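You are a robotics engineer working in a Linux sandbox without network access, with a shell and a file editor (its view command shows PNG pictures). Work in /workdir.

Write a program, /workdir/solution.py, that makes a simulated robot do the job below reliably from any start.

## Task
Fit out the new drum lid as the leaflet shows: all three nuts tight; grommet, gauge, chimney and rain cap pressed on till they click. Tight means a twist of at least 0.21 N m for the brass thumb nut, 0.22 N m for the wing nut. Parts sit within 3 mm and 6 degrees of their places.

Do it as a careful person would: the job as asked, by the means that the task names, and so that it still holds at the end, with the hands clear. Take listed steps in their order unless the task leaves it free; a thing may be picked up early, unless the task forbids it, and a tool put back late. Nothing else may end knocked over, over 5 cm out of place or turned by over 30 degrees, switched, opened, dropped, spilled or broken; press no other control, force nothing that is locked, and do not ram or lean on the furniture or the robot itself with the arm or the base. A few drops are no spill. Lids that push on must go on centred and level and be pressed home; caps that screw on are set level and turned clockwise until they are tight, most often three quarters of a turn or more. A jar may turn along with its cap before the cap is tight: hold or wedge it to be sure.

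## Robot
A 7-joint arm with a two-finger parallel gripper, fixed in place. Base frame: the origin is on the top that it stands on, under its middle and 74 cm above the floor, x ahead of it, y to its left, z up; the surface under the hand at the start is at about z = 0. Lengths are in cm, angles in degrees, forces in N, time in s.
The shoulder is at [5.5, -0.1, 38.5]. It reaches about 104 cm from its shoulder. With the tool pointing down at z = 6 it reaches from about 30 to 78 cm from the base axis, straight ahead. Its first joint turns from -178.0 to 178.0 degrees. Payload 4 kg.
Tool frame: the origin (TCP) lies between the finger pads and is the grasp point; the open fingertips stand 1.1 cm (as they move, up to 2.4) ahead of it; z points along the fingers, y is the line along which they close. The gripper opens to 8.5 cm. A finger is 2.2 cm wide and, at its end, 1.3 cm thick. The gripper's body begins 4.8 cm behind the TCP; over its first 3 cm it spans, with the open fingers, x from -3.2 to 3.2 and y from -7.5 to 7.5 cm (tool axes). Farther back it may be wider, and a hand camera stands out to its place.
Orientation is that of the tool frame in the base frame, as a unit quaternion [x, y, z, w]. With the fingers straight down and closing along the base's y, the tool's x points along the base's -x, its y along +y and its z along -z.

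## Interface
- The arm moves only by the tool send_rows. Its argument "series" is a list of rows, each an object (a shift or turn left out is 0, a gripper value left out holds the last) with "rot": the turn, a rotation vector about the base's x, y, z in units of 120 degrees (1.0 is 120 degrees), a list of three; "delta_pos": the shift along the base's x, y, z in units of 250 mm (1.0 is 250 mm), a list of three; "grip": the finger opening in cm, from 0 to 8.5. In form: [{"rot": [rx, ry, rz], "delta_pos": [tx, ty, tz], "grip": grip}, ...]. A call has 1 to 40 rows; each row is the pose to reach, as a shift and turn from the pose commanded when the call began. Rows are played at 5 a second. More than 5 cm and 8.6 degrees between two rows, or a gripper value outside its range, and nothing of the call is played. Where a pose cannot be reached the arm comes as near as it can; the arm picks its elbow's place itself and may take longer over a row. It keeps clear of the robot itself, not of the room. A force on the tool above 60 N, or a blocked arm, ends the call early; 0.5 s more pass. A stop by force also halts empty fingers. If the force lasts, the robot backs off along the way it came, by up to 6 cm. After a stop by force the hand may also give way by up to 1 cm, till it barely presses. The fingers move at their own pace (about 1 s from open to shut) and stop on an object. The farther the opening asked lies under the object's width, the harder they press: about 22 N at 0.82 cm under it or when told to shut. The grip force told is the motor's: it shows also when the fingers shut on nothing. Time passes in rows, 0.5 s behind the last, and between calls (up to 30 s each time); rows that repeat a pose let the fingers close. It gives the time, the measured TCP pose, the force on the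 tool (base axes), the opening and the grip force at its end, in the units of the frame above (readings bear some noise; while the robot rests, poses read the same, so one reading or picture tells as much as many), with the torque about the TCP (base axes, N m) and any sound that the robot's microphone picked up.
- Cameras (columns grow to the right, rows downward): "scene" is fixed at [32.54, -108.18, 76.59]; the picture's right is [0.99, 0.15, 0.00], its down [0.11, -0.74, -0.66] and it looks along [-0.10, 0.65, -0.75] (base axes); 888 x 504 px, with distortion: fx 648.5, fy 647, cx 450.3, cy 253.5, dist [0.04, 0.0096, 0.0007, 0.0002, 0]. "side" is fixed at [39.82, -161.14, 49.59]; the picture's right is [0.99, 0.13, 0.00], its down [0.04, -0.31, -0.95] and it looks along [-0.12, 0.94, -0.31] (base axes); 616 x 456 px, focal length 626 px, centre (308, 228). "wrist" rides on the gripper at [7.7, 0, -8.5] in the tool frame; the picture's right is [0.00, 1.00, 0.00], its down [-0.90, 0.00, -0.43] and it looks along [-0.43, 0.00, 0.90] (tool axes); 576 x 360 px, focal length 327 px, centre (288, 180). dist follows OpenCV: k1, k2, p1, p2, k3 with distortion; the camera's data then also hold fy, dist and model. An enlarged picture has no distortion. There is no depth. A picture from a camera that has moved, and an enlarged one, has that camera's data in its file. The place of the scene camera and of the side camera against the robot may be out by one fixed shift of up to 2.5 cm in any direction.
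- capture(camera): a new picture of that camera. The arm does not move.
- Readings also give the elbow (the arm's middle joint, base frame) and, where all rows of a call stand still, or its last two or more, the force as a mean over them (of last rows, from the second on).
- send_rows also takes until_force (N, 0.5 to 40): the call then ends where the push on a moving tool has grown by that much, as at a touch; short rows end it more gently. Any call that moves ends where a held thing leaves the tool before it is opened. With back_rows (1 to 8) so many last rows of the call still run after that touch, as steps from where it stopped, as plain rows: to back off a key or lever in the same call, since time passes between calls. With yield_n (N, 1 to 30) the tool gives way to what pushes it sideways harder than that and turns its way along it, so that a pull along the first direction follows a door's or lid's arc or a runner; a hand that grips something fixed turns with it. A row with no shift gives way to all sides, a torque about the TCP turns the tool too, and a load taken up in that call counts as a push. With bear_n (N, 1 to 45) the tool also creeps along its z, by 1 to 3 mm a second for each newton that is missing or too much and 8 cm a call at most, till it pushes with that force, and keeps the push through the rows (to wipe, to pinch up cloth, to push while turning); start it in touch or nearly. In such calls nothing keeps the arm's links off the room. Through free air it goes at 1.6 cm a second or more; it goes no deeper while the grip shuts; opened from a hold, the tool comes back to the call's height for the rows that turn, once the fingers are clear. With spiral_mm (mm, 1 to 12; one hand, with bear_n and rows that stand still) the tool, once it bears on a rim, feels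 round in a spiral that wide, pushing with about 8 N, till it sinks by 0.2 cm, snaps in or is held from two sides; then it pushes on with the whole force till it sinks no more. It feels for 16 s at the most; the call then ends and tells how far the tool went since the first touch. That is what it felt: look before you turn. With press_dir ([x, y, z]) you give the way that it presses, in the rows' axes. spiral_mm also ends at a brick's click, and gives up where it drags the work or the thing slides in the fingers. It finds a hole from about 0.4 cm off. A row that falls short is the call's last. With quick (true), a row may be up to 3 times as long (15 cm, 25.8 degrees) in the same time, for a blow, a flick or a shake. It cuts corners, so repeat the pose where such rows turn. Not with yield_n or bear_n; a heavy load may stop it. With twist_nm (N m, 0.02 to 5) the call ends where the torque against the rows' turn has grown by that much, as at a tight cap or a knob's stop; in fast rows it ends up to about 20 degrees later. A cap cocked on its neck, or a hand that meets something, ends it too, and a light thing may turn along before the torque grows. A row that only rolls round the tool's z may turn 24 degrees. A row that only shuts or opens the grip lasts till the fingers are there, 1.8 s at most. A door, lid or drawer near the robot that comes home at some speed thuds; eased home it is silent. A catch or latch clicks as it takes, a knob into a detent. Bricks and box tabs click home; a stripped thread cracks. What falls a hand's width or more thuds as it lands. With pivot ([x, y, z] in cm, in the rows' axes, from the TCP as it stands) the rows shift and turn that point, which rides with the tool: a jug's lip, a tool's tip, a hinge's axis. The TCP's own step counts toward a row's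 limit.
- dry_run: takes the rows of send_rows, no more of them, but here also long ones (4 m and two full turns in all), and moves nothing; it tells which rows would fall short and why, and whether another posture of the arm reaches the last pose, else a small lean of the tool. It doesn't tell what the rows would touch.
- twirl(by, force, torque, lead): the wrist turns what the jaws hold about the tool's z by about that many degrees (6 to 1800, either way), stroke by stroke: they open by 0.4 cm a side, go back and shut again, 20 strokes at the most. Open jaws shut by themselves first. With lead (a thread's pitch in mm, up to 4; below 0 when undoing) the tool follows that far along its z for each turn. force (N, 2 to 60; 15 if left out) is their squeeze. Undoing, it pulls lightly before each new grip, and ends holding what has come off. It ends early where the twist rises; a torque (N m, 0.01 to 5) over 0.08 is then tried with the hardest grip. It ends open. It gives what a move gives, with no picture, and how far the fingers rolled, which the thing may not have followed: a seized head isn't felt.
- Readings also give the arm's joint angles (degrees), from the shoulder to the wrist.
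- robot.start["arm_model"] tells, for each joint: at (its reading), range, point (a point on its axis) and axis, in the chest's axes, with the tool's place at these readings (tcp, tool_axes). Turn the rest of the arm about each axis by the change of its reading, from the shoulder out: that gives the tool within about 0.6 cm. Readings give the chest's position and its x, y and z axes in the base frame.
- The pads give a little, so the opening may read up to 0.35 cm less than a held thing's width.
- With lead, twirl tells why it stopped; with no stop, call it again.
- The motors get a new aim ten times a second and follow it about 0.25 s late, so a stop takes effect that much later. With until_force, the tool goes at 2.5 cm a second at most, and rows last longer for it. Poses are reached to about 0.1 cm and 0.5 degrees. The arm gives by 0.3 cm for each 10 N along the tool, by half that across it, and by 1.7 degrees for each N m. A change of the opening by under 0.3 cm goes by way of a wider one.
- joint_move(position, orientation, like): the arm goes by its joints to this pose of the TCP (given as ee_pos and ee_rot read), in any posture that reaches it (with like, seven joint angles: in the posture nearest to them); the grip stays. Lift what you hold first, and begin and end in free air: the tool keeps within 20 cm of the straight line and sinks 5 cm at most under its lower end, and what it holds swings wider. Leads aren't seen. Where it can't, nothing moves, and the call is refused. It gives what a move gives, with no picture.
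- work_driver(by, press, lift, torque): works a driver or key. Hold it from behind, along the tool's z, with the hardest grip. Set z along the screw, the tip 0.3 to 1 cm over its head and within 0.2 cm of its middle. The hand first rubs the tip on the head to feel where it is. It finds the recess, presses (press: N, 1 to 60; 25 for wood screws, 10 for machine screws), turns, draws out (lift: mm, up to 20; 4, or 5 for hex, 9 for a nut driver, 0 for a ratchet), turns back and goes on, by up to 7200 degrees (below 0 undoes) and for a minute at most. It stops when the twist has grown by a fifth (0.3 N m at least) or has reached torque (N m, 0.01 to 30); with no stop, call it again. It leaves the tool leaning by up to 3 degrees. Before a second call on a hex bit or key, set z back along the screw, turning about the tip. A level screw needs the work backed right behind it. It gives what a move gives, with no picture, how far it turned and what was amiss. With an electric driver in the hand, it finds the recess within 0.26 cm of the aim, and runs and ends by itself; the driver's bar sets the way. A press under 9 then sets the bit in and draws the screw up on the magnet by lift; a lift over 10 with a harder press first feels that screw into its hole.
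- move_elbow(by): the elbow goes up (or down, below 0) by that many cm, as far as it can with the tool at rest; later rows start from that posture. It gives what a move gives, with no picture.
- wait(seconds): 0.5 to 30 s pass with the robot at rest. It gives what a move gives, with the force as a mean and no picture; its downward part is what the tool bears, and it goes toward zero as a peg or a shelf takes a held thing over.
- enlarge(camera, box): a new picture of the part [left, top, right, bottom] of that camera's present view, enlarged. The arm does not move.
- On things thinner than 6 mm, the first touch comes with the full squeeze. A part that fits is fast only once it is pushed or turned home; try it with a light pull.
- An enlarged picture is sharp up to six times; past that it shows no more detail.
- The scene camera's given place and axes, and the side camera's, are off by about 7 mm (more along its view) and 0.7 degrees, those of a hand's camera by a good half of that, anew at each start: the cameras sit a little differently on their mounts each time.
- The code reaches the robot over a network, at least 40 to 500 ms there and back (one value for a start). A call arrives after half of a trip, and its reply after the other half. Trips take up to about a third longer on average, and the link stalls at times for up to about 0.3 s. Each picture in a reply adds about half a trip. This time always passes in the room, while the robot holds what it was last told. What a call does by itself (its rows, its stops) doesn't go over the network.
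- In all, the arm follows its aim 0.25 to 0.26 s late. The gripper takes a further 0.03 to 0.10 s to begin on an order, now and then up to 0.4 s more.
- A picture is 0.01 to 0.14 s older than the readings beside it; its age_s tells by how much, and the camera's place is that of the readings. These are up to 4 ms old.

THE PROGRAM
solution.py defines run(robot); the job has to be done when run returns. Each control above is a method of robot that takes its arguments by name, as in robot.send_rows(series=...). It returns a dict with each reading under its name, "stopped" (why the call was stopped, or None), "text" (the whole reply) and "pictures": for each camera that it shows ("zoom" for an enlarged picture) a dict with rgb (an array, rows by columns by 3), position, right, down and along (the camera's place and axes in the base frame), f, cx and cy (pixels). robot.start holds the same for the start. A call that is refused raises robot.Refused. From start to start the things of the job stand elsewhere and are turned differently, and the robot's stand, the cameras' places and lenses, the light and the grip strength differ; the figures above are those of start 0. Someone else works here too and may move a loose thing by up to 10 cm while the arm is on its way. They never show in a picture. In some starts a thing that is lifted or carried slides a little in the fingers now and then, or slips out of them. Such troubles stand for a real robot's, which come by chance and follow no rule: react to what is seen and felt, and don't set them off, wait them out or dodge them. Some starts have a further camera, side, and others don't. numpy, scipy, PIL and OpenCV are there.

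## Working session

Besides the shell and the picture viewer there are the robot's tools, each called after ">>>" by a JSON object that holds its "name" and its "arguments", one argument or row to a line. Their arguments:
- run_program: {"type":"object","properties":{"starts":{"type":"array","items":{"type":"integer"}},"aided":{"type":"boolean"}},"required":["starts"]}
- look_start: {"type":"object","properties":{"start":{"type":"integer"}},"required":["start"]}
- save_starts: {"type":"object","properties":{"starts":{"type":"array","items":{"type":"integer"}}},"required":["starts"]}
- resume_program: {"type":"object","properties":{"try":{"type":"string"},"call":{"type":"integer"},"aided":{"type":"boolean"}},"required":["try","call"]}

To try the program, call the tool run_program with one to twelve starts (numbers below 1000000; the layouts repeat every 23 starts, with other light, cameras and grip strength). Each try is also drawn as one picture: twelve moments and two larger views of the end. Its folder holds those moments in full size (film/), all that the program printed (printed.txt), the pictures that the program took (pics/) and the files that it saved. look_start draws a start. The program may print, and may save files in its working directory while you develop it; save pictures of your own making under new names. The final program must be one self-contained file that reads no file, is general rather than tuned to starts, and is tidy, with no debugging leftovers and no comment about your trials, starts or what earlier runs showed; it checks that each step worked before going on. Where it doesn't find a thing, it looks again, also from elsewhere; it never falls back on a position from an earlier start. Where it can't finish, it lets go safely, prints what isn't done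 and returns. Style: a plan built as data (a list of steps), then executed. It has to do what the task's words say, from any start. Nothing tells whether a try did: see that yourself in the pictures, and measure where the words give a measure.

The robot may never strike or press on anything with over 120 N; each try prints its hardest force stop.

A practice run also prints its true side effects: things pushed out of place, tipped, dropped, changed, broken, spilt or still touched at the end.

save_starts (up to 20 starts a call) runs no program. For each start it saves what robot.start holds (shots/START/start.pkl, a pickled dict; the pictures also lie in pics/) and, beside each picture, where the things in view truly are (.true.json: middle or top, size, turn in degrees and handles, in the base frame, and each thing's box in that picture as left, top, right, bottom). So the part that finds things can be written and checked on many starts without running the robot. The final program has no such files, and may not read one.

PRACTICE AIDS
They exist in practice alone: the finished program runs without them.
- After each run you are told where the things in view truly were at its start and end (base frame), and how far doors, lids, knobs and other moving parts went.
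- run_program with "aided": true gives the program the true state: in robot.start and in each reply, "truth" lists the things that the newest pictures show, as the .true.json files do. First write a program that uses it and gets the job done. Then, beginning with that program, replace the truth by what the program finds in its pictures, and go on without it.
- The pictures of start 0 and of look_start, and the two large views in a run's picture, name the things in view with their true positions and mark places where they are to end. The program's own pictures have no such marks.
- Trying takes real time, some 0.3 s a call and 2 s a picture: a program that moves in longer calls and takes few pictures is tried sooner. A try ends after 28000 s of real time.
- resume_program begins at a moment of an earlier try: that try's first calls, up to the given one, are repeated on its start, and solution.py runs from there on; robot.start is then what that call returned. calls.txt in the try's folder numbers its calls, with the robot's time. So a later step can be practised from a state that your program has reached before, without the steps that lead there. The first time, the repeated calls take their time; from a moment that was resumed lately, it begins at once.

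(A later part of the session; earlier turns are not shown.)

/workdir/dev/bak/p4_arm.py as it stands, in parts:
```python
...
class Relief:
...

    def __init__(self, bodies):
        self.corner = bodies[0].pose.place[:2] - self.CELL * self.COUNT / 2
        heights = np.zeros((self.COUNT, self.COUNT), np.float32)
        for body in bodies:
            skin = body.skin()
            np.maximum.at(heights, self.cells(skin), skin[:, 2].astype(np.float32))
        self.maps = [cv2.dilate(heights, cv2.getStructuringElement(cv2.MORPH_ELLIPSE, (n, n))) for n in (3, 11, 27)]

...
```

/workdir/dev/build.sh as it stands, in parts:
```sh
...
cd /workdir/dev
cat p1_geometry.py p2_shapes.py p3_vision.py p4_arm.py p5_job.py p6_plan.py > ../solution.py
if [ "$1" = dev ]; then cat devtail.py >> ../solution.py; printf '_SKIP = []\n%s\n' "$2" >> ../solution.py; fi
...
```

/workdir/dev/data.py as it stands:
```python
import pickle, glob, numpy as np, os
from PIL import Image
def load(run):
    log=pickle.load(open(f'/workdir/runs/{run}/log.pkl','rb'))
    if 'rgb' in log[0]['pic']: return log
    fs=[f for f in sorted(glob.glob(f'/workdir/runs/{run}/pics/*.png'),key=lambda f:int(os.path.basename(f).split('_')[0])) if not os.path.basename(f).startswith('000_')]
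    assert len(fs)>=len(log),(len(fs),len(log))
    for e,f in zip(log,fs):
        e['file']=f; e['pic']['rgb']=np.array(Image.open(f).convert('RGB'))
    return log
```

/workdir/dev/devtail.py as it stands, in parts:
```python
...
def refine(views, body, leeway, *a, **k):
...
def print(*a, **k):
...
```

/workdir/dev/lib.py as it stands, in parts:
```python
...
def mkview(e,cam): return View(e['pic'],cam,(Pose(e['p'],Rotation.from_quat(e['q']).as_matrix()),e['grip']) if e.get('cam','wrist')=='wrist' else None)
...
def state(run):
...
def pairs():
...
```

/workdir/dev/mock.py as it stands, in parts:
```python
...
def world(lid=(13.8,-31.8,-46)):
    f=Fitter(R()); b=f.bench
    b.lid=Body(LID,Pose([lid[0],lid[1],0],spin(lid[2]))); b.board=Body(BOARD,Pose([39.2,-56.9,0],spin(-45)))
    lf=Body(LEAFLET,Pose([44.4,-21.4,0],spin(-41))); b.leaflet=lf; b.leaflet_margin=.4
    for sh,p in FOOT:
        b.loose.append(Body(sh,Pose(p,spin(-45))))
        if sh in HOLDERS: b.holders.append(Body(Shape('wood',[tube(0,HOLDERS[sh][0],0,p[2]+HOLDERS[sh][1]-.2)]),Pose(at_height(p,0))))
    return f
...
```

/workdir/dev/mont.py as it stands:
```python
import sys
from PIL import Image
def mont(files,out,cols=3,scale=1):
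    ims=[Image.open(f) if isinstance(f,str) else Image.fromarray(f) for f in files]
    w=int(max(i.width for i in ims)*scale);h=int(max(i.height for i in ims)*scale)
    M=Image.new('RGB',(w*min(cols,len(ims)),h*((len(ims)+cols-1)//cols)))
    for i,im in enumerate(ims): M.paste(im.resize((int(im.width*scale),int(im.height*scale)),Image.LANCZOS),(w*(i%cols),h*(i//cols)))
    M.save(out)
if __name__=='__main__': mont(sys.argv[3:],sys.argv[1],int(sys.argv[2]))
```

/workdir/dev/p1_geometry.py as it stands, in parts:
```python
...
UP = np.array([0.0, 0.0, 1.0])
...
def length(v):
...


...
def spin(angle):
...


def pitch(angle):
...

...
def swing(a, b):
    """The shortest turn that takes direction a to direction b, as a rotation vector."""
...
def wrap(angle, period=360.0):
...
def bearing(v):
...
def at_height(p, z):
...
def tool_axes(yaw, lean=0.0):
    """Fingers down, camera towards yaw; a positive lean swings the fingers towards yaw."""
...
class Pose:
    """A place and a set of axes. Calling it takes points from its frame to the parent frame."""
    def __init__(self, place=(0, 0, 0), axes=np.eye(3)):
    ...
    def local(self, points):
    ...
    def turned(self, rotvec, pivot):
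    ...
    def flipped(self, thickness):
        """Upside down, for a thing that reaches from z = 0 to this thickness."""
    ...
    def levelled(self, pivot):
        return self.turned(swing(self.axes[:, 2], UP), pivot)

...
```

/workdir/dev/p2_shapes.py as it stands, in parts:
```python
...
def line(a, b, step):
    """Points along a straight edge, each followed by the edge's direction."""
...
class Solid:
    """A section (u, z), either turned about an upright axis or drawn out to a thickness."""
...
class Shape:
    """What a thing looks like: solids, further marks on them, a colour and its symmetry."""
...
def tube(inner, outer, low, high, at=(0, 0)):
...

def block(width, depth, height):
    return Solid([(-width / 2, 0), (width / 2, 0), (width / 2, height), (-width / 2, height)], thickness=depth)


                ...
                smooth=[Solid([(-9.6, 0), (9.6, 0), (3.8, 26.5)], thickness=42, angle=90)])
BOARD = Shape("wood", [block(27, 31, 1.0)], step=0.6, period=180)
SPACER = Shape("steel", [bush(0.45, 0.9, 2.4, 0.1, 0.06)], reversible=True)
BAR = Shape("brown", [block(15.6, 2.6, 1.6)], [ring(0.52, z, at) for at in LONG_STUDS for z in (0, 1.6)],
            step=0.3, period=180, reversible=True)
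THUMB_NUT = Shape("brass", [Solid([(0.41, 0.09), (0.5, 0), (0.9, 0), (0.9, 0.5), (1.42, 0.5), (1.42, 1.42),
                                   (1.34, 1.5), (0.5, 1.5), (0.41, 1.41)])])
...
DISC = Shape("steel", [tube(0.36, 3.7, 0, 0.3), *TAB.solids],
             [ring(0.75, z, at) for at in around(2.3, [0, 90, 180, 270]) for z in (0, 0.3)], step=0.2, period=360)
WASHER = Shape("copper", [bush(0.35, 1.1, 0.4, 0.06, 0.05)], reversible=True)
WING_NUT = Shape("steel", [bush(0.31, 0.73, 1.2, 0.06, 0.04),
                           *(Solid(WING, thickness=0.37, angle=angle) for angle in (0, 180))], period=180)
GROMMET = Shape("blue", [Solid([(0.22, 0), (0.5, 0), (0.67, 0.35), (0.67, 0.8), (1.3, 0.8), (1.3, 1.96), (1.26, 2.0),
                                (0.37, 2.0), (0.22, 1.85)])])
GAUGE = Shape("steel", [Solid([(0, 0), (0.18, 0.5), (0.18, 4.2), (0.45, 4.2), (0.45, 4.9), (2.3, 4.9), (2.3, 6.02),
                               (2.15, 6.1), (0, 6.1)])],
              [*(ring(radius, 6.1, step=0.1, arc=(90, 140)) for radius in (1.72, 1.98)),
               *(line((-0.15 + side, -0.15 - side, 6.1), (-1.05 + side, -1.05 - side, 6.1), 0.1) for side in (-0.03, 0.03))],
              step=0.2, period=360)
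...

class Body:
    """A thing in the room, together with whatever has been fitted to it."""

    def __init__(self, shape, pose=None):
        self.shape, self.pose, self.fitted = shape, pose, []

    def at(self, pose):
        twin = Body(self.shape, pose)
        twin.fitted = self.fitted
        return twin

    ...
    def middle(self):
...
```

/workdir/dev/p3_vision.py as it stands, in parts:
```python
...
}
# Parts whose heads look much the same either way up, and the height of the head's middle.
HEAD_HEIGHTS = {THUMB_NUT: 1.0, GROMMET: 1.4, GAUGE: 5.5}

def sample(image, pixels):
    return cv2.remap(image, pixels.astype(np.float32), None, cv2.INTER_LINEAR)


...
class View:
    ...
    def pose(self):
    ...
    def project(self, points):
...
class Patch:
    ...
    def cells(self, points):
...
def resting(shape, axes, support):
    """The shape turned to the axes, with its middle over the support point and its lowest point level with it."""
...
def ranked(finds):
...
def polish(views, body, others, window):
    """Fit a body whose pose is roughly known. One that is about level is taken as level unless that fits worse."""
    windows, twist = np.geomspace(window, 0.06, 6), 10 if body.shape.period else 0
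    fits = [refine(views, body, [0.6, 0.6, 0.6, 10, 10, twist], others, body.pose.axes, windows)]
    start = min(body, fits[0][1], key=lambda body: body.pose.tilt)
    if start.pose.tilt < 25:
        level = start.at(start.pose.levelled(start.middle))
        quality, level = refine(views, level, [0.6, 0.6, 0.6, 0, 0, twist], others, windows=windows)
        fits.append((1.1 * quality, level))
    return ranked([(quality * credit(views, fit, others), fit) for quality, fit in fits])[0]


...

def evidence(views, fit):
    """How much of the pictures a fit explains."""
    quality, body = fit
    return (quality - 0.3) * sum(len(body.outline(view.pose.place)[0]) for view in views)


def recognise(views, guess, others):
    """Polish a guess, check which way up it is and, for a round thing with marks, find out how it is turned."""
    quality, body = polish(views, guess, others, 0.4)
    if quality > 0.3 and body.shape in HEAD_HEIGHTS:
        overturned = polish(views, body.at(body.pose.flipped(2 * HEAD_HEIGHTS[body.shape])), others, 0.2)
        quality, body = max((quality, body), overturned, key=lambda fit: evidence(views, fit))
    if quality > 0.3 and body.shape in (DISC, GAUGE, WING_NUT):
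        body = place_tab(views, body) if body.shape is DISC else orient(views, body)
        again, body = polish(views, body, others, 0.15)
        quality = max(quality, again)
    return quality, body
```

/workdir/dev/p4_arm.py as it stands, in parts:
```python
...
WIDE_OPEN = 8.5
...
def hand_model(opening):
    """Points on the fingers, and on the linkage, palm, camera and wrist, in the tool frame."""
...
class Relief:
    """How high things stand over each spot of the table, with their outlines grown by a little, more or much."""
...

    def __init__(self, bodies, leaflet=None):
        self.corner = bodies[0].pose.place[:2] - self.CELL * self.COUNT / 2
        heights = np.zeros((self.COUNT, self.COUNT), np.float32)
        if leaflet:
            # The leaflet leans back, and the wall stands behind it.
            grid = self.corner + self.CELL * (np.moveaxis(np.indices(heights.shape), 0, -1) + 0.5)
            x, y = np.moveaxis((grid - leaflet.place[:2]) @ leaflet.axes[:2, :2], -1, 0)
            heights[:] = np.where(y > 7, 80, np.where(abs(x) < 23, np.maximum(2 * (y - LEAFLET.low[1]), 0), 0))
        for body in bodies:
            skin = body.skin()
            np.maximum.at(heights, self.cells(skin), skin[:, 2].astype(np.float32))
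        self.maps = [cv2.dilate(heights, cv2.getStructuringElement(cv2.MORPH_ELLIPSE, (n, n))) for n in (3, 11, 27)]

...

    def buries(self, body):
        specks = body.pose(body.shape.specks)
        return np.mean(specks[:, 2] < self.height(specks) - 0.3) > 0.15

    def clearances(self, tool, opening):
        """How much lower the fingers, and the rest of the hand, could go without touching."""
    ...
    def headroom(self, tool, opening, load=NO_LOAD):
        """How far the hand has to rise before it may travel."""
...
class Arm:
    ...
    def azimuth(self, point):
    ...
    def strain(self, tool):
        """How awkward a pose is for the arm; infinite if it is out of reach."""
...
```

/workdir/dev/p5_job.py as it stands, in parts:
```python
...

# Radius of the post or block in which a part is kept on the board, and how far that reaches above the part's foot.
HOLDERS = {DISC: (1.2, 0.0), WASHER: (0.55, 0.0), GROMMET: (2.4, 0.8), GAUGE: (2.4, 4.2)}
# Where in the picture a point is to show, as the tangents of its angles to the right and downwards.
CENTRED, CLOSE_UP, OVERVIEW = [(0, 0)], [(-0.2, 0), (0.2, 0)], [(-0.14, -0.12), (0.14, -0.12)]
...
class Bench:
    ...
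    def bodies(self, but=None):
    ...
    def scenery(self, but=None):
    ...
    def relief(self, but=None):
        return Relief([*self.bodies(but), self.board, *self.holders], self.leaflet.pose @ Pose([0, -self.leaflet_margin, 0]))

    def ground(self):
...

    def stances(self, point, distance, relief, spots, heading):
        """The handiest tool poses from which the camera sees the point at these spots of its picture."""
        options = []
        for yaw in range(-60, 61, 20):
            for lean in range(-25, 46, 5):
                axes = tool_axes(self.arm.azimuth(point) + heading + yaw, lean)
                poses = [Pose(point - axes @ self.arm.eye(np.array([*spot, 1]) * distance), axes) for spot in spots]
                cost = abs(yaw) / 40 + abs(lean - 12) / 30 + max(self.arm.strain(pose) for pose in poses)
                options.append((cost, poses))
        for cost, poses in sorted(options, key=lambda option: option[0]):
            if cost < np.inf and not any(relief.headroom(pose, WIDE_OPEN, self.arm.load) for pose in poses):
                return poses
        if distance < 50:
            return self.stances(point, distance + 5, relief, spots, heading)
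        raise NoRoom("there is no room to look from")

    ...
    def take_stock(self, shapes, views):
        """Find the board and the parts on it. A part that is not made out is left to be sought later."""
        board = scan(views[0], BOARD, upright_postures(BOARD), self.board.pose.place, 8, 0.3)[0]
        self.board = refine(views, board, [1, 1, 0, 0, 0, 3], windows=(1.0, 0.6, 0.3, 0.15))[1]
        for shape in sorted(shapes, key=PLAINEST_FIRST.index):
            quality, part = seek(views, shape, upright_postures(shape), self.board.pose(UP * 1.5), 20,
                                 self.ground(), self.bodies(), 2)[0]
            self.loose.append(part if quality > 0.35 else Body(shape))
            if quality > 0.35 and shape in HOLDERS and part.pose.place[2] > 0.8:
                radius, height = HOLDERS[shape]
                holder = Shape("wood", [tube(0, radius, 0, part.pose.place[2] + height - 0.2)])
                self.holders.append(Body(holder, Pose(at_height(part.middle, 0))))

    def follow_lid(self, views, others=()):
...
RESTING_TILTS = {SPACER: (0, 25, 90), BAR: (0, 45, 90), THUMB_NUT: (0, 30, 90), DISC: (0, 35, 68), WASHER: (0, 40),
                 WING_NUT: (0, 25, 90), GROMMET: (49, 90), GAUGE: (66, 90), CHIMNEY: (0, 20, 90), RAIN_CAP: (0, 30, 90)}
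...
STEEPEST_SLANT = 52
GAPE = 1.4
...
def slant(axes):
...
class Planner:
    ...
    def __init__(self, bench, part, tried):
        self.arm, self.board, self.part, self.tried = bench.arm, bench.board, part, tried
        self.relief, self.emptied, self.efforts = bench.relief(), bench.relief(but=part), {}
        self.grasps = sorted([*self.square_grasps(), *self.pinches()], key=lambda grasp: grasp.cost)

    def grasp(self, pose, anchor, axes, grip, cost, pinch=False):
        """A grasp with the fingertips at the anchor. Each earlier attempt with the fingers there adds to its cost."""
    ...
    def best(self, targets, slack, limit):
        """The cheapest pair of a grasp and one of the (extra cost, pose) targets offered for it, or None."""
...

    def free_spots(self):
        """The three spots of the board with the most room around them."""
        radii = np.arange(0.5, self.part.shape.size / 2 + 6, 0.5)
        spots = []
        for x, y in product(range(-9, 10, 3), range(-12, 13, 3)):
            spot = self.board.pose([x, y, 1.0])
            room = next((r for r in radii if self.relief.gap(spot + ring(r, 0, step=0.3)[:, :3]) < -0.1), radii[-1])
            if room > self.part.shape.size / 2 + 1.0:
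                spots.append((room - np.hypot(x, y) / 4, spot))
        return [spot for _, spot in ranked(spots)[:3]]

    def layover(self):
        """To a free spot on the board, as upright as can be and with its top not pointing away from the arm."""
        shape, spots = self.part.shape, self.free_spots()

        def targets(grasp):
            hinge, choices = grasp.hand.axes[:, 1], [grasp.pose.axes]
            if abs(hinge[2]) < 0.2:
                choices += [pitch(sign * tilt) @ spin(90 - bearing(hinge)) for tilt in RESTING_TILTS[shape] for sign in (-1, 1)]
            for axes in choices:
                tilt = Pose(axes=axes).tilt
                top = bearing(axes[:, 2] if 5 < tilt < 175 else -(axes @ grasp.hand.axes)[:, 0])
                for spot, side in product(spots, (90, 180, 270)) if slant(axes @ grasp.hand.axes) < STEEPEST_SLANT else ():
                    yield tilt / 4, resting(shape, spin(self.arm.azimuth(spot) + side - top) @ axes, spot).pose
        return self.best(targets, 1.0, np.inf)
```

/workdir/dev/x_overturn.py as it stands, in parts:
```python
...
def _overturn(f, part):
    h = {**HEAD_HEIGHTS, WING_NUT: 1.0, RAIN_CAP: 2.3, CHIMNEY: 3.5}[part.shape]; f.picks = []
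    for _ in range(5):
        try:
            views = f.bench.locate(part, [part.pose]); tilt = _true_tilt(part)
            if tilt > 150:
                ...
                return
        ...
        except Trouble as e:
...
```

View /tmp/a.png

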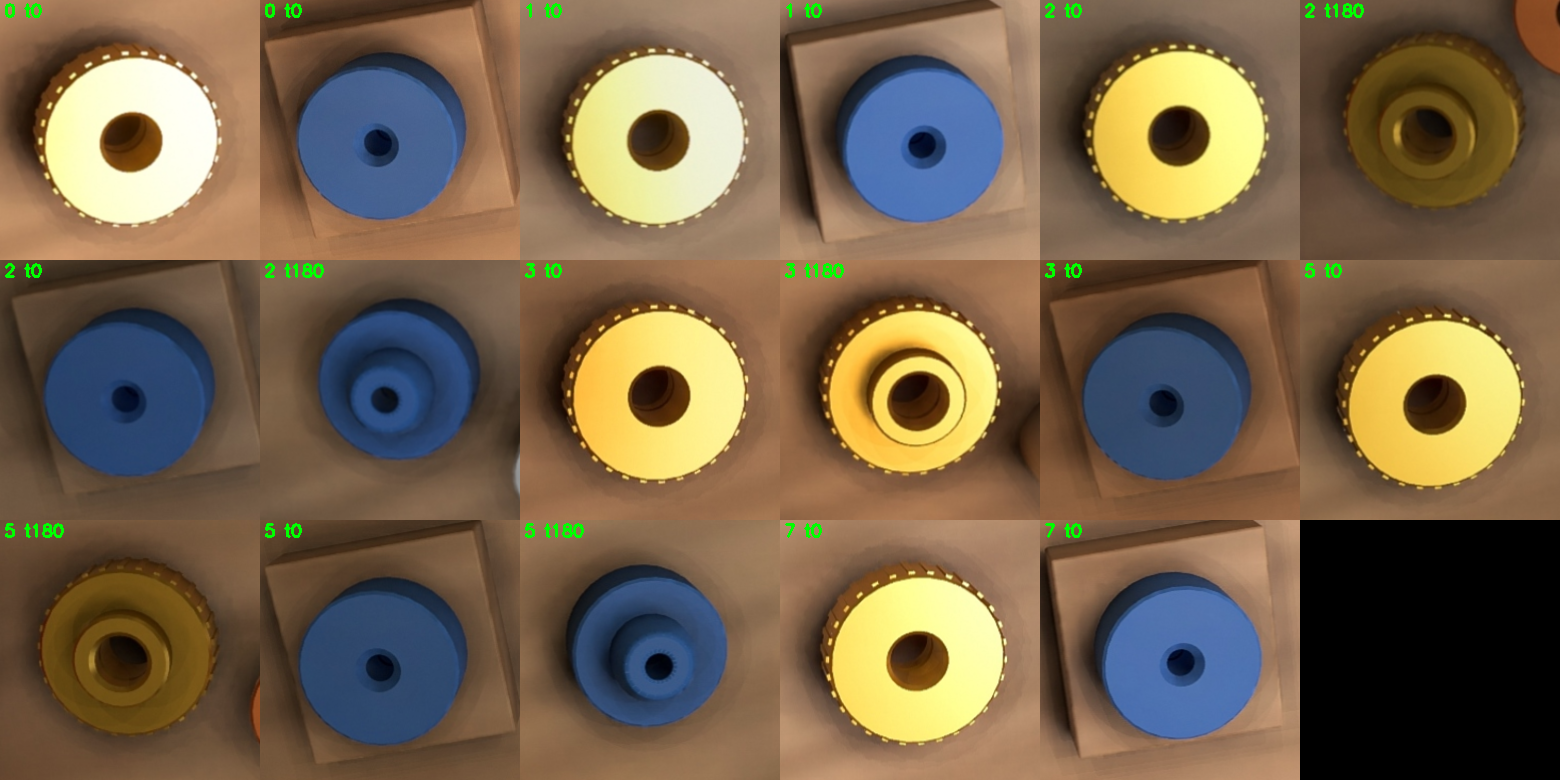

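```bash
cd /workdir/dev; export OMP_NUM_THREADS=1; cat > t25.py <<'EOF'
from lib import *
STEM={THUMB_NUT:Shape('brass',[tube(0,.9,0,.5)]),GROMMET:Shape('blue',[Solid([(0,0),(.5,0),(.67,.35),(.67,.8),(0,.8)])])}
R={}
for d,views,b in pairs():
    o=b.at(b.pose.flipped(2*HEAD_HEIGHTS[b.shape])); right,wrong=sorted((b,o),key=lambda x:abs(x.pose.tilt-d['truth']['tilt']))
    q=[refine(views,Body(STEM[b.shape],x.pose),[.05]*3+[0]*3,[x],windows=(.15,.1,.06))[0] for x in (right,wrong)]
    R.setdefault((d['key'],d['truth']['tilt']),[]).append(f'{q[0]:.2f}/{q[1]:.2f}')
for k in sorted(R): print(k,*R[k])
EOF
python3 t25.py
```

```text
('grommet', 0) 0.00/0.06 0.00/0.05 0.00/0.05 0.00/0.05 0.00/0.06 0.00/0.05 0.00/0.05 0.00/0.05 0.00/0.06 0.00/0.06 0.00/0.05 0.00/0.06 0.00/0.05 0.00/0.06 0.00/0.05 0.00/0.05 0.00/0.06 0.00/0.06 0.00/0.06 0.00/0.07 0.00/0.05 0.00/0.06 0.00/0.06 0.00/0.05 0.00/0.06
('grommet', 90) 0.09/0.41 0.21/0.46 0.44/0.14 0.45/0.13
('grommet', 180) 0.37/0.00 0.38/0.00 0.49/0.00 0.42/0.00 0.47/0.00 0.48/0.00
('thumb', 0) 0.00/0.01 0.00/0.01 0.00/0.01 0.00/0.01 0.00/0.01 0.00/0.01 0.00/0.01 0.00/0.01 0.00/0.01 0.00/0.01 0.00/0.01 0.00/0.01 0.00/0.01 0.00/0.01 0.00/0.01 0.00/0.01 0.00/0.01 0.00/0.01 0.00/0.01
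('thumb', 90) 0.45/0.07 0.46/0.16 0.22/0.28 0.32/0.24 0.27/0.10
('thumb', 180) 0.29/0.00 0.24/0.00 0.28/0.00 0.29/0.00 0.37/0.00 0.30/0.00 0.31/0.00 0.27/0.00 0.37/0.00
```

```bash
cd /workdir/dev; export OMP_NUM_THREADS=1; cat > t25.py <<'EOF'
from lib import *
STEM={THUMB_NUT:Shape('brass',[tube(0,.9,0,.5)]),GROMMET:Shape('blue',[Solid([(0,0),(.5,0),(.67,.35),(.67,.8),(0,.8)])])}
for d,views,b in pairs():
    if d['truth']['tilt']!=90 and not 20<b.pose.tilt<160: continue
    o=b.at(b.pose.flipped(2*HEAD_HEIGHTS[b.shape])); right,wrong=sorted((b,o),key=lambda x:length(x.middle-d['truth']['centre']))
    q=[refine(views,Body(STEM[b.shape],x.pose),[.05]*3+[0]*3,[x],windows=(.15,.1,.06))[0] for x in (right,wrong)]
    f=[polish(views,x,[],.2) for x in (right,wrong)]
    print(d['run'],d['key'],d['truth']['tilt'],'fit was',right is b,np.round(q,2),np.round([x[0] for x in f],2),[round(x[1].pose.tilt) for x in f],right.middle-d['truth']['centre'])
EOF
python3 t25.py; grep -v "send\|picture\|scan" ../runs/021_start1/trace.txt | cut -c1-230 | sed -n '/=====/,$p' | head -24
```

```text
021_start2 thumb 90 fit was True [0.45 0.07] [0.54 0.4 ] [90, 91] [-0.06 -0.14  0.04]
021_start2 thumb 90 fit was True [0.46 0.16] [0.48 0.4 ] [90, 91] [ 0.   -0.12 -0.02]
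021_start2 grommet 90 fit was True [0.41 0.09] [0.59 0.5 ] [91, 89] [ 0.01 -0.08 -0.08]
021_start2 grommet 90 fit was True [0.46 0.21] [0.59 0.44] [90, 89] [-0.07 -0.06 -0.05]
021_start3 thumb 90 fit was True [0.28 0.22] [0.51 0.41] [90, 91] [-0.05  0.04 -0.03]
021_start3 thumb 90 fit was True [0.32 0.24] [0.51 0.42] [90, 91] [-0.04  0.01 -0.11]
021_start5 thumb 90 fit was True [0.27 0.1 ] [0.5  0.42] [92, 89] [0.11 0.14 0.02]
021_start5 thumb 180 fit was False [0.31 0.  ] [0.39 0.44] [150, 29] [0.19 0.19 0.12]
021_start5 grommet 90 fit was False [0.44 0.14] [0.66 0.46] [90, 91] [-0.06  0.08 -0.09]
021_start5 grommet 90 fit was True [0.45 0.13] [0.65 0.45] [90, 90] [ 0.04  0.06 -0.1 ]
===== thumb
recognise thumb q 0.58 [ 40.92 -66.44   1.01] tilt 0.0 yaw 0.0 | true-est [ 0.08 -0.06  0.04] tilt 0 yaw -45.0 [0.7s]
best square lean 168 slants 12/12 w 2.85 hand [-0.31 -0.18 -0.75] cost 0.87 pick [69.78  8.3  55.39 39.01] place [ 68.39  13.47  62.65 102.12] target [ 45.59 -54.74   2.5 ] tilt 180 yaw 66 [0.8s]
refine thumb [0.1, 0.1, 0.1] q 0.45 moved [-0.04 -0.   -0.21] [0. 0. 0.] [ 40.88 -66.44   2.8 ] tilt 180.0 yaw 0.0 | true-est [ 0.12 -0.06 -0.25] tilt 0 yaw -45.0
refine thumb [0.2, 0.2, 0.2] q 0.43 moved [-0.   -0.   -0.17] [0. 0. 0.] [ 40.92 -66.44   2.84] tilt 180.0 yaw 0.0 | true-est [ 0.08 -0.06 -0.29] tilt 0 yaw -45.0
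recognise thumb q 0.58 [ 45.62 -54.66   0.96] tilt 0.0 yaw 66.4 | true-est [ 0.08 -0.04  0.09] tilt 0 yaw 15.0 [0.6s]
best square lean 174 slants 6/6 w 2.85 hand [ 0.16  0.09 -0.78] cost 0.55 pick [ 68.01   6.85  61.15 -96.08] place [69.41  0.   57.98 -0.  ] target [ 41.34 -63.22   2.5 ] tilt 180 yaw 150 [1.5s]
refine thumb [0.1, 0.1, 0.1] q 0.40 moved [-0.03 -0.06  0.01] [0. 0. 0.] [ 45.59 -54.71   3.01] tilt 180.0 yaw 66.4 | true-est [ 0.11  0.01 -0.46] tilt 0 yaw 15.0
refine thumb [0.2, 0.2, 0.2] q 0.38 moved [-0.   -0.02 -0.12] [0. 0. 0.] [ 45.61 -54.67   2.88] tilt 180.0 yaw 66.4 | true-est [ 0.09 -0.03 -0.33] tilt 0 yaw 15.0
recognise thumb q 0.57 [ 41.28 -63.14   1.04] tilt 0.0 yaw 149.3 | true-est [ 0.12 -0.06  0.01] tilt 0 yaw 97.0 [0.6s]
best square lean 168 slants 12/12 w 2.85 hand [ 0.31  0.18 -0.75] cost 0.80 pick [65.95  0.1  43.5  -0.4 ] place [69.79  0.   52.61 -0.  ] target [ 41.33 -67.46   2.5 ] tilt 180 yaw 148 [1.0s]
refine thumb [0.1, 0.1, 0.1] q 0.46 moved [ 0.03 -0.05 -0.02] [0. 0. 0.] [ 41.32 -63.2    3.02] tilt 180.0 yaw 149.3 | true-est [ 0.08 -0.   -0.47] tilt 0 yaw 97.0
refine thumb [0.2, 0.2, 0.2] q 0.39 moved [-0.01  0.01 -0.16] [0. 0. 0.] [ 41.28 -63.13   2.87] tilt 180.0 yaw 149.3 | true-est [ 0.12 -0.07 -0.32] tilt 0 yaw 97.0
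recognise thumb q 0.61 [ 41.28 -67.52   1.05] tilt 0.0 yaw 148.3 | true-est [ 0.12  0.02 -0.  ] tilt 0 yaw 96.0 [0.6s]
best square lean 168 slants 12/12 w 2.85 hand [ 0.31  0.18 -0.75] cost 0.86 pick [69.77  0.1  53.03  0.43] place [66.08  0.   43.32 -0.  ] target [ 41.34 -63.22   2.5 ] tilt 180 yaw 150 [0.7s]
refine thumb [0.1, 0.1, 0.1] q 0.44 moved [ 0.03 -0.05 -0.05] [0. 0. 0.] [ 41.3  -67.57   3.  ] tilt 180.0 yaw 148.3 | true-est [ 0.1   0.07 -0.45] tilt 0 yaw 96.0
refine thumb [0.2, 0.2, 0.2] q 0.41 moved [-0.01  0.   -0.14] [0. 0. 0.] [ 41.27 -67.52   2.91] tilt 180.0 yaw 148.3 | true-est [ 0.13  0.02 -0.36] tilt 0 yaw 96.0
recognise thumb q 0.55 [ 41.28 -63.29   0.97] tilt 0.0 yaw 149.8 | true-est [ 0.12 -0.01  0.08] tilt 0 yaw 97.0 [0.4s]
pin_down thumb 0.58 [ 41.3 -63.3   1.8] t0; 0.58 [ 41.3 -63.3   1.7] t0; 0.55 [ 41.3 -63.3   1.7] t0; | true-est [ 0.1  -0.03  0.04] tilt 0 yaw 97.0 [7.2s]
recognise thumb q 0.55 [ 41.28 -63.28   0.96] tilt 0.0 yaw -83.1 | true-est [ 0.12 -0.02  0.09] tilt 0 yaw 97.0 [0.7s]
best square lean 174 slants 6/6 w 2.85 hand [-0.09  0.16 -0.78] cost 0.68 pick [70.14  4.29 61.95 41.  ] place [68.1   6.86 60.97 96.24] target [ 45.59 -54.74   2.5 ] tilt 180 yaw -24 [0.9s]
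refine thumb [0.1, 0.1, 0.1] q 0.41 moved [-0.03  0.03 -0.18] [0. 0. 0.] [ 41.25 -63.25   2.82] tilt 180.0 yaw -83.1 | true-est [ 0.15 -0.05 -0.27] tilt 0 yaw 97.0
refine thumb [0.2, 0.2, 0.2] q 0.40 moved [-0.02  0.02 -0.17] [0. 0. 0.] [ 41.26 -63.26   2.83] tilt 180.0 yaw -83.1 | true-est [ 0.14 -0.04 -0.28] tilt 0 yaw 97.0
recognise thumb q 0.61 [ 45.61 -54.7    1.09] tilt 0.0 yaw -23.6 | true-est [ 0.09  0.   -0.04] tilt 0 yaw 156.0 [0.3s]
```

```bash
cd /workdir/dev; export OMP_NUM_THREADS=1; python3 - <<'EOF'
from lib import *
ims=[]
for s in (1,3):
    L,cam,lid,board=state(f'021_start{s}')
    for i in (5,6):
        v=mkview(L[i],cam); P=Pose([28.6,-63.3,0],spin(-45))
        x,y=np.meshgrid(np.arange(-10,10,.04),np.arange(4,-4,-.04))
        im=sample(v.image,v.project(P(np.dstack([x,y,0*x+2.0])))).astype(np.uint8)
        for k in range(-10,11): cv2.line(im,(250+25*k,0),(250+25*k,8 if k%5 else 16),(0,255,0),1)
        for k in range(-4,5): cv2.line(im,(0,100+25*k),(8,100+25*k),(0,255,0),1)
        ims.append(im)
mont(ims,'/tmp/a.png',2,1.4)
EOF
```

```text
(no output)
```

View /tmp/a.png

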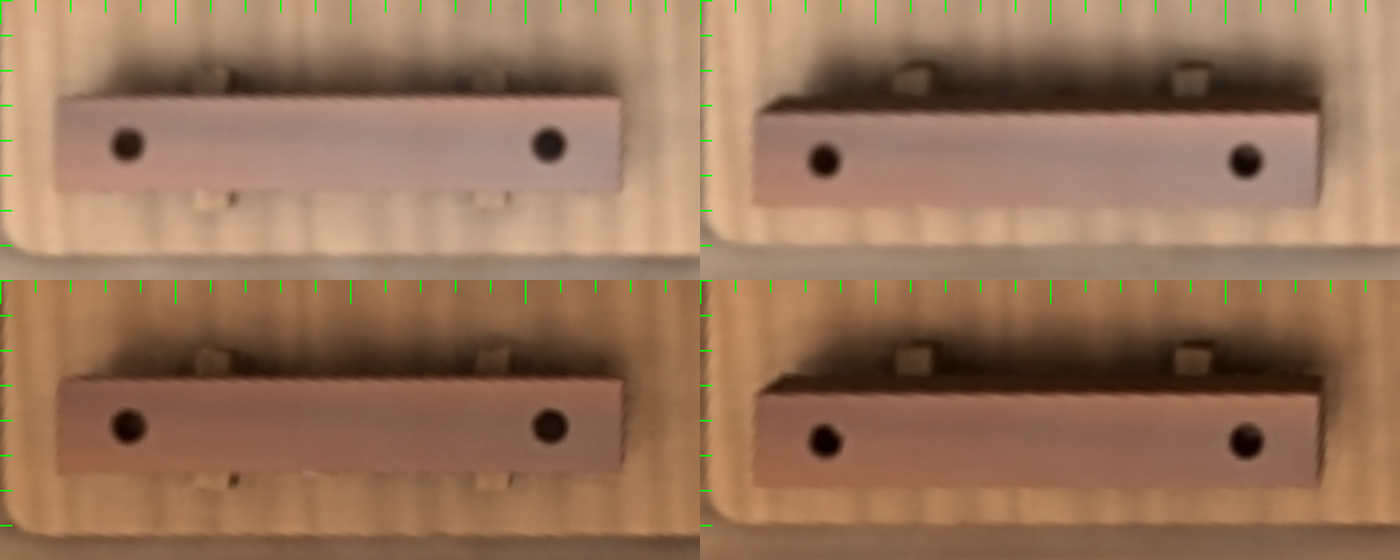

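```bash
cd /workdir/dev; cat > sub.py <<'EOF'
def sub(path,pairs):
    s=open(path).read()
    for a,b in pairs:
        assert s.count(a)==1,(path,a,s.count(a))
        s=s.replace(a,b)
    open(path,'w').write(s)
def cut(path,a,b,new):
    s=open(path).read(); i=s.index(a); j=s.index(b,i) if b else len(s)
    open(path,'w').write(s[:i]+new+s[j:])
EOF
python3 - <<'EOF'
from sub import *
cut('p4_arm.py',"        if leaflet:\n","        for body in bodies:","")
sub('p4_arm.py',[("def __init__(self, bodies, leaflet=None):","def __init__(self, bodies):"),
('''    def buries(self, body):''','''    def room(self, points):
        """For points at one height, how far it is from each to where the surface is at another."""
        return self.CELL * ndimage.distance_transform_edt(abs(self.maps[0] - points[0, 2]) < 0.1)[self.cells(points)]

    def buries(self, body):''')])
sub('p1_geometry.py',[('''        return self.turned(swing(self.axes[:, 2], UP), pivot)''','''        """Upright or upside down, whichever is nearer."""
        return self.turned(swing(self.axes[:, 2], np.copysign(UP, self.axes[2, 2])), pivot)''')])
sub('p2_shapes.py',[('''def block(width, depth, height):
    return Solid([(-width / 2, 0), (width / 2, 0), (width / 2, height), (-width / 2, height)], thickness=depth)''',
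'''def block(width, depth, low, high, at=(0, 0)):
    return Solid([(-width / 2, low), (width / 2, low), (width / 2, high), (-width / 2, high)], at, depth)'''),
("block(27, 31, 1.0)","block(27, 31, 0, 1.0)"),("block(15.6, 2.6, 1.6)","block(15.6, 2.6, 0, 1.6)"),
('''

class Body:''','''
# For parts whose head looks the same either way up: the stem, and the height of the head's middle.
STEMS = {THUMB_NUT: (Shape("brass", [tube(0, 0.9, 0, 0.5)]), 1.0),
         GROMMET: (Shape("blue", [Solid([(0, 0), (0.5, 0), (0.67, 0.35), (0.67, 0.8), (0, 0.8)])]), 1.4)}
# The ribs, posts and blocks on which parts are kept on the board, in the parts' frames.
HOLDERS = {BAR: Shape("wood", [block(1.0, 4.0, -1.0, 0.0, (x, 0)) for x in (-4, 4)]),
           DISC: Shape("wood", [tube(0, 1.2, -1.2, -0.2)]),
           WASHER: Shape("wood", [tube(0, 0.55, -1.0, -0.2)]),
           GROMMET: Shape("wood", [tube(0, 2.4, -0.4, 0.6)]),
           GAUGE: Shape("wood", [tube(0, 2.4, -0.4, 4.0)])}


class Body:''')])
cut('p3_vision.py',"# Parts whose heads look","\n\ndef sample","")
cut('p3_vision.py',"def evidence(views, fit):","    if quality > 0.3 and body.shape in (DISC",'''def place_stem(views, body):
    """Tell by its stem which way up the body is; if no stem shows, it is underneath."""
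    stem, head = STEMS[body.shape]

    def support(twin):
        quality = refine(views, Body(stem, twin.pose), [0.05] * 3 + [0] * 3, [twin], windows=(0.15, 0.1, 0.06))[0]
        return max(quality, 0.15 if twin.pose.tilt < 50 else 0.0)
    return max(body, body.at(body.pose.flipped(2 * head)), key=support)


def recognise(views, guess, others):
    """Polish a guess and, where its outline leaves that open, find out which way up it is or how it is turned."""
    quality, body = polish(views, guess, others, 0.4)
''')
cut('p3_vision.py',"    if quality > 0.3 and body.shape in (DISC",None,'''    closer_look = {DISC: place_tab, GAUGE: orient, WING_NUT: orient, THUMB_NUT: place_stem, GROMMET: place_stem}
    if quality > 0.3 and body.shape in closer_look:
        again, body = polish(views, closer_look[body.shape](views, body), others, 0.15)
        quality = max(quality, again)
    return quality, body

''')
sub('p3_vision.py',[('''    start = min(body, fits[0][1], key=lambda body: body.pose.tilt)
    if start.pose.tilt < 25:''','''    start = min(body, fits[0][1], key=lambda body: abs(wrap(body.pose.tilt, 180)))
    if abs(wrap(start.pose.tilt, 180)) < 25:''')])
cut('p5_job.py',"# Radius of the post","# Where in the picture","# How far behind the leaflet's middle the hand may go; beyond that is the wall.\nWALL = 7.0\n")
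sub('p5_job.py',[
("        return Relief([*self.bodies(but), self.board, *self.holders], self.leaflet.pose @ Pose([0, -self.leaflet_margin, 0]))\n",
"        margin = self.leaflet.at(self.leaflet.pose @ Pose([0, -self.leaflet_margin, 0]))\n        return Relief([*self.scenery(but), *self.holders, margin])\n"),
('''            if cost < np.inf and not any(relief.headroom(pose, WIDE_OPEN, self.arm.load) for pose in poses):
''','''            if cost < np.inf and not any(relief.headroom(pose, WIDE_OPEN, self.arm.load) or self.near_wall(pose)
                                         for pose in poses):
'''),
('''    def stances(self''','''    def near_wall(self, tool):
        return self.leaflet.pose.local(tool(hand_model(WIDE_OPEN)[1]))[:, 1].max() > WALL

    def stances(self'''),
('''                radius, height = HOLDERS[shape]
                holder = Shape("wood", [tube(0, radius, 0, part.pose.place[2] + height - 0.2)])
                self.holders.append(Body(holder, Pose(at_height(part.middle, 0))))
''','''                self.holders.append(Body(HOLDERS[shape], part.pose.levelled(part.middle)))
'''),
("self.arm, self.board, self.part, self.tried = bench.arm, bench.board, part, tried","self.arm, self.bench, self.part, self.tried = bench.arm, bench, part, tried"),
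])
cut('p5_job.py',"    def free_spots(self):",None,'''    def free_spots(self):
        """The spots of the board with the most room around them."""
        grid = self.bench.board.pose([(x, y, 1.0) for x in range(-11, 12) for y in range(-13, 14)])
        spots = []
        for room, spot in ranked(zip(self.relief.room(grid), grid)):
            if room > self.part.shape.size / 2 + 0.6 and all(length(spot - other) > 3.5 for other in spots):
                spots.append(spot)
        return spots[:5]

    def stations(self):
        """Where the part may be put down and which way its top may point, with the cost of a steep grasp from there."""
        if self.part.shape is BAR:
            return [(0.0, holder.pose.place, holder.pose.yaw + side)
                    for holder in self.bench.holders if holder.shape is HOLDERS[BAR] for side in range(0, 360, 90)]
        stations = []
        for spot, side in product(self.free_spots(), range(90, 271, 45)):
            top = self.arm.azimuth(spot) + side
            axes = tool_axes(top + 180, 45)
            tool = Pose(spot + UP * 1.3 - 2.2 * axes[:, 2], axes)
            blocked = min(self.emptied.clearances(tool, min(self.part.shape.size + GAPE, 6.0))) < 0
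            stations.append((8.0 if blocked else min(self.arm.strain(tool), 8.0), spot, top))
        return stations

    def layover(self):
        """To a free spot on the board, as upright as can be and else so that it is easy to take again."""
        shape, stations = self.part.shape, self.stations()

        def targets(grasp):
            hinge, choices = grasp.hand.axes[:, 1], [grasp.pose.axes]
            if abs(hinge[2]) < 0.2:
                choices += [pitch(sign * tilt) @ spin(90 - bearing(hinge)) for tilt in RESTING_TILTS[shape] for sign in (-1, 1)]
            for axes in choices:
                tilt = Pose(axes=axes).tilt
                facing = bearing(axes[:, 2] if 5 < tilt < 175 else -(axes @ grasp.hand.axes)[:, 0])
                for cost, spot, top in stations if slant(axes @ grasp.hand.axes) < STEEPEST_SLANT else ():
                    yield tilt / 4 + cost * (tilt > 45), resting(shape, spin(top - facing) @ axes, spot).pose
        return self.best(targets, 1.0, np.inf)

''')
sub('mock.py',[("b.holders.append(Body(Shape('wood',[tube(0,HOLDERS[sh][0],0,p[2]+HOLDERS[sh][1]-.2)]),Pose(at_height(p,0))))","b.holders.append(Body(HOLDERS[sh],Pose(p,spin(-45))))")])
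EOF
sed -i 's/h = {\*\*HEAD_HEIGHTS,/h = {THUMB_NUT: 1.0, GROMMET: 1.4, GAUGE: 5.5,/' x_overturn.py
export OMP_NUM_THREADS=1; python3 - <<'EOF'
from lib import *
bad=0
for d,views,b in pairs():
    q,r=recognise(views,b,[]); e=length(r.middle-d['truth']['centre'])
    if abs(r.pose.tilt-d['truth']['tilt'])>5 or e>.3 or q<.47: print(d['run'],d['key'],d['truth']['tilt'],round(r.pose.tilt),f'{q:.2f} {e:.2f}')
EOF
(timeout 500 python3 t20.py spacer thumb handle disc washer > /tmp/o1 2>&1 &  timeout 500 python3 t20.py wing grommet gauge chimney cap > /tmp/o2 2>&1; wait); cat /tmp/o1 /tmp/o2
```

```text
021_start5 thumb 180 155 0.45 0.19
75 | start4 | disc | [ 28.1 -47.8   1.4] | t15 | OK  | D w7.4 s7/8 c3.3 | 1s
112 | start8 | disc | [ 36.5 -49.8   3.2] | t32 | OK  | D w7.4 s16/25 c5.8 | 1s
120 | start9 | handle | [ 25.9 -57.    2.5] | t10 | OK  | D w2.6 s2/8 c0.2 | 0s
5 | start0 | spacer | [  9.8 -27.5   5.7] | t0 | BAD | NONE | 22s
26 | start11 | spacer | [ 11.5 -24.    5.3] | t90 | OK  | L w1.8 s15/0 c7.5 ->t90 | D w1.8 s42/48 c5.9 | 3s
94 | start6 | spacer | [ 25.7 -46.6   0.8] | t90 | OK  | Lp w2.4 s0/0 c9.0 ->t90 | D w1.8 s42/48 c4.8 | 10s
111 | start8 | thumb | [ 26.9 -48.6   1. ] | t14 | OK  | D w2.9 s10/4 c1.6 | 1s
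28 | start11 | washer | [  8.5 -38.1   6.6] | t39 | OK  | D w2.2 s39/0 c3.4 | 3s
85 | start5 | washer | [ 17.1 -42.6   5.4] | t90 | OK  | L w2.2 s16/44 c2.4 ->t40 | D w2.2 s0/0 c0.9 | 4s
86 | start5 | washer | [ 26.9 -61.1   1.7] | t32 | BAD | NONE | 8s
44 | start2 | cap | [ 33.9 -41.1   3.1] | t64 | OK  | L w5.6 s34/30 c2.3 ->t0 | D w5.6 s12/12 c0.8 | 8s
67 | start3 | cap | [ 35.9 -36.3   1.8] | t158 | OK  | L w5.6 s20/48 c5.1 ->t90 | D w5.6 s48/42 c4.4 | 3s
68 | start3 | cap | [ 43.1 -50.    3.5] | t87 | OK  | D w5.6 s39/48 c4.4 | 0s
69 | start3 | cap | [ 14.7 -23.2  12.7] | t18 | OK  | D w5.6 s9/12 c1.4 | 1s
93 | start5 | cap | [ 41.1 -34.4   1.9] | t176 | OK  | L w5.6 s41/48 c4.9 ->t90 | D w5.6 s48/42 c4.4 | 2s
127 | start9 | cap | [ 40.  -33.9   2.1] | t163 | OK  | L w5.6 s12/12 c4.2 ->t163 | L w5.6 s43/30 c4.7 ->t90 | D w5.6 s48/42 c4.2 | 5s
42 | start2 | chimney | [ 38.3 -33.6   2.2] | t90 | OK  | Lp w7.0 s0/0 c6.9 ->t90 | D w4.4 s42/48 c4.6 | 4s
43 | start2 | chimney | [ 29.8 -63.7   3.2] | t90 | OK  | D w4.4 s41/48 c5.9 | 0s
78 | start4 | chimney | [ 40.  -35.3   2.4] | t93 | OK  | L w4.4 s31/46 c6.6 ->t20 | D w4.4 s8/8 c0.5 | 2s
90 | start5 | chimney | [ 24.9 -24.6   6.7] | t90 | OK  | L w4.4 s42/48 c4.9 ->t0 | D w4.4 s20/20 c2.0 | 4s
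91 | start5 | chimney | [ 38.7 -55.1   3.1] | t90 | OK  | L w4.4 s18/52 c1.4 ->t20 | D w4.4 s8/8 c0.5 | 2s
92 | start5 | chimney | [ 20.6 -58.2   3.1] | t89 | OK  | D w4.4 s41/48 c4.7 | 1s
107 | start7 | chimney | [ 39.4 -30.7   2.1] | t90 | OK  | Lp w7.0 s0/0 c6.1 ->t90 | D w4.4 s42/48 c4.6 | 3s
116 | start8 | chimney | [ 16.  -23.2   8.6] | t18 | OK  | D w4.4 s7/25 c0.5 | 0s
126 | start9 | chimney | [ 15.4 -21.1   8.7] | t21 | OK  | D w4.4 s9/30 c1.0 | 1s
10 | start0 | gauge | [ 50.8 -50.3   2.2] | t66 | OK  | Lp w6.3 s0/0 c7.8 ->t66 | D w4.6 s18/48 c1.7 | 5s
22 | start1 | gauge | [ 46.7 -43.3   4.1] | t179 | OK  | L w0.4 s1/1 c3.8 ->t179 | L w0.4 s48/42 c7.4 ->t90 | D w4.6 s42/48 c4.0 | 12s
55 | start23 | gauge | [ 40.6 -34.7   3. ] | t179 | OK  | L w0.4 s1/1 c2.1 ->t179 | L w0.4 s47/42 c7.3 ->t90 | D w4.6 s42/48 c4.0 | 8s
99 | start6 | gauge | [ 58.4 -51.    2.9] | t180 | OK  | L w0.4 s12/12 c2.8 ->t180 | L w0.4 s48/42 c5.2 ->t90 | D w4.6 s42/48 c3.7 | 6s
40 | start2 | grommet | [ 39.  -50.2   2.1] | t90 | OK  | L w2.6 s36/36 c2.4 ->t90 | D w2.6 s48/42 c7.5 | 4s
41 | start2 | grommet | [ 23.7 -58.6   2.2] | t90 | OK  | L w2.6 s0/41 c0.9 ->t49 | D w2.6 s37/12 c3.3 | 5s
114 | start8 | grommet | [ 39.  -48.3   2. ] | t50 | OK  | L w2.6 s16/17 c1.1 ->t49 | D w2.6 s37/12 c3.3 | 5s
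115 | start8 | grommet | [ 37.9 -61.2   2.1] | t89 | OK  | L w2.6 s1/41 c0.0 ->t49 | D w2.6 s37/12 c2.5 | 2s
125 | start9 | grommet | [ 30.7 -37.3   1. ] | t49 | OK  | Lp w2.6 s0/0 c8.1 ->t49 | D w2.6 s45/4 c3.1 | 6s
39 | start2 | wing | [  7.9 -42.6   5.7] | t100 | OK  | Lp w3.6 s36/39 c10.2 ->t25 | D w3.8 s25/0 c3.4 | 3s
53 | start23 | wing | [ 22.1 -51.1   0.6] | t92 | OK  | Lp w3.7 s0/2 c6.0 ->t90 | Lp w3.7 s48/42 c12.9 ->t0 | D w1.4 s0/0 c0.0 | 3s
87 | start5 | wing | [ 10.  -40.6   5.3] | t96 | BAD | NONE | 2s
124 | start9 | wing | [ 28.3 -60.7   2.1] | t7 | OK  | D w3.8 s7/0 c2.0 | 0s
```

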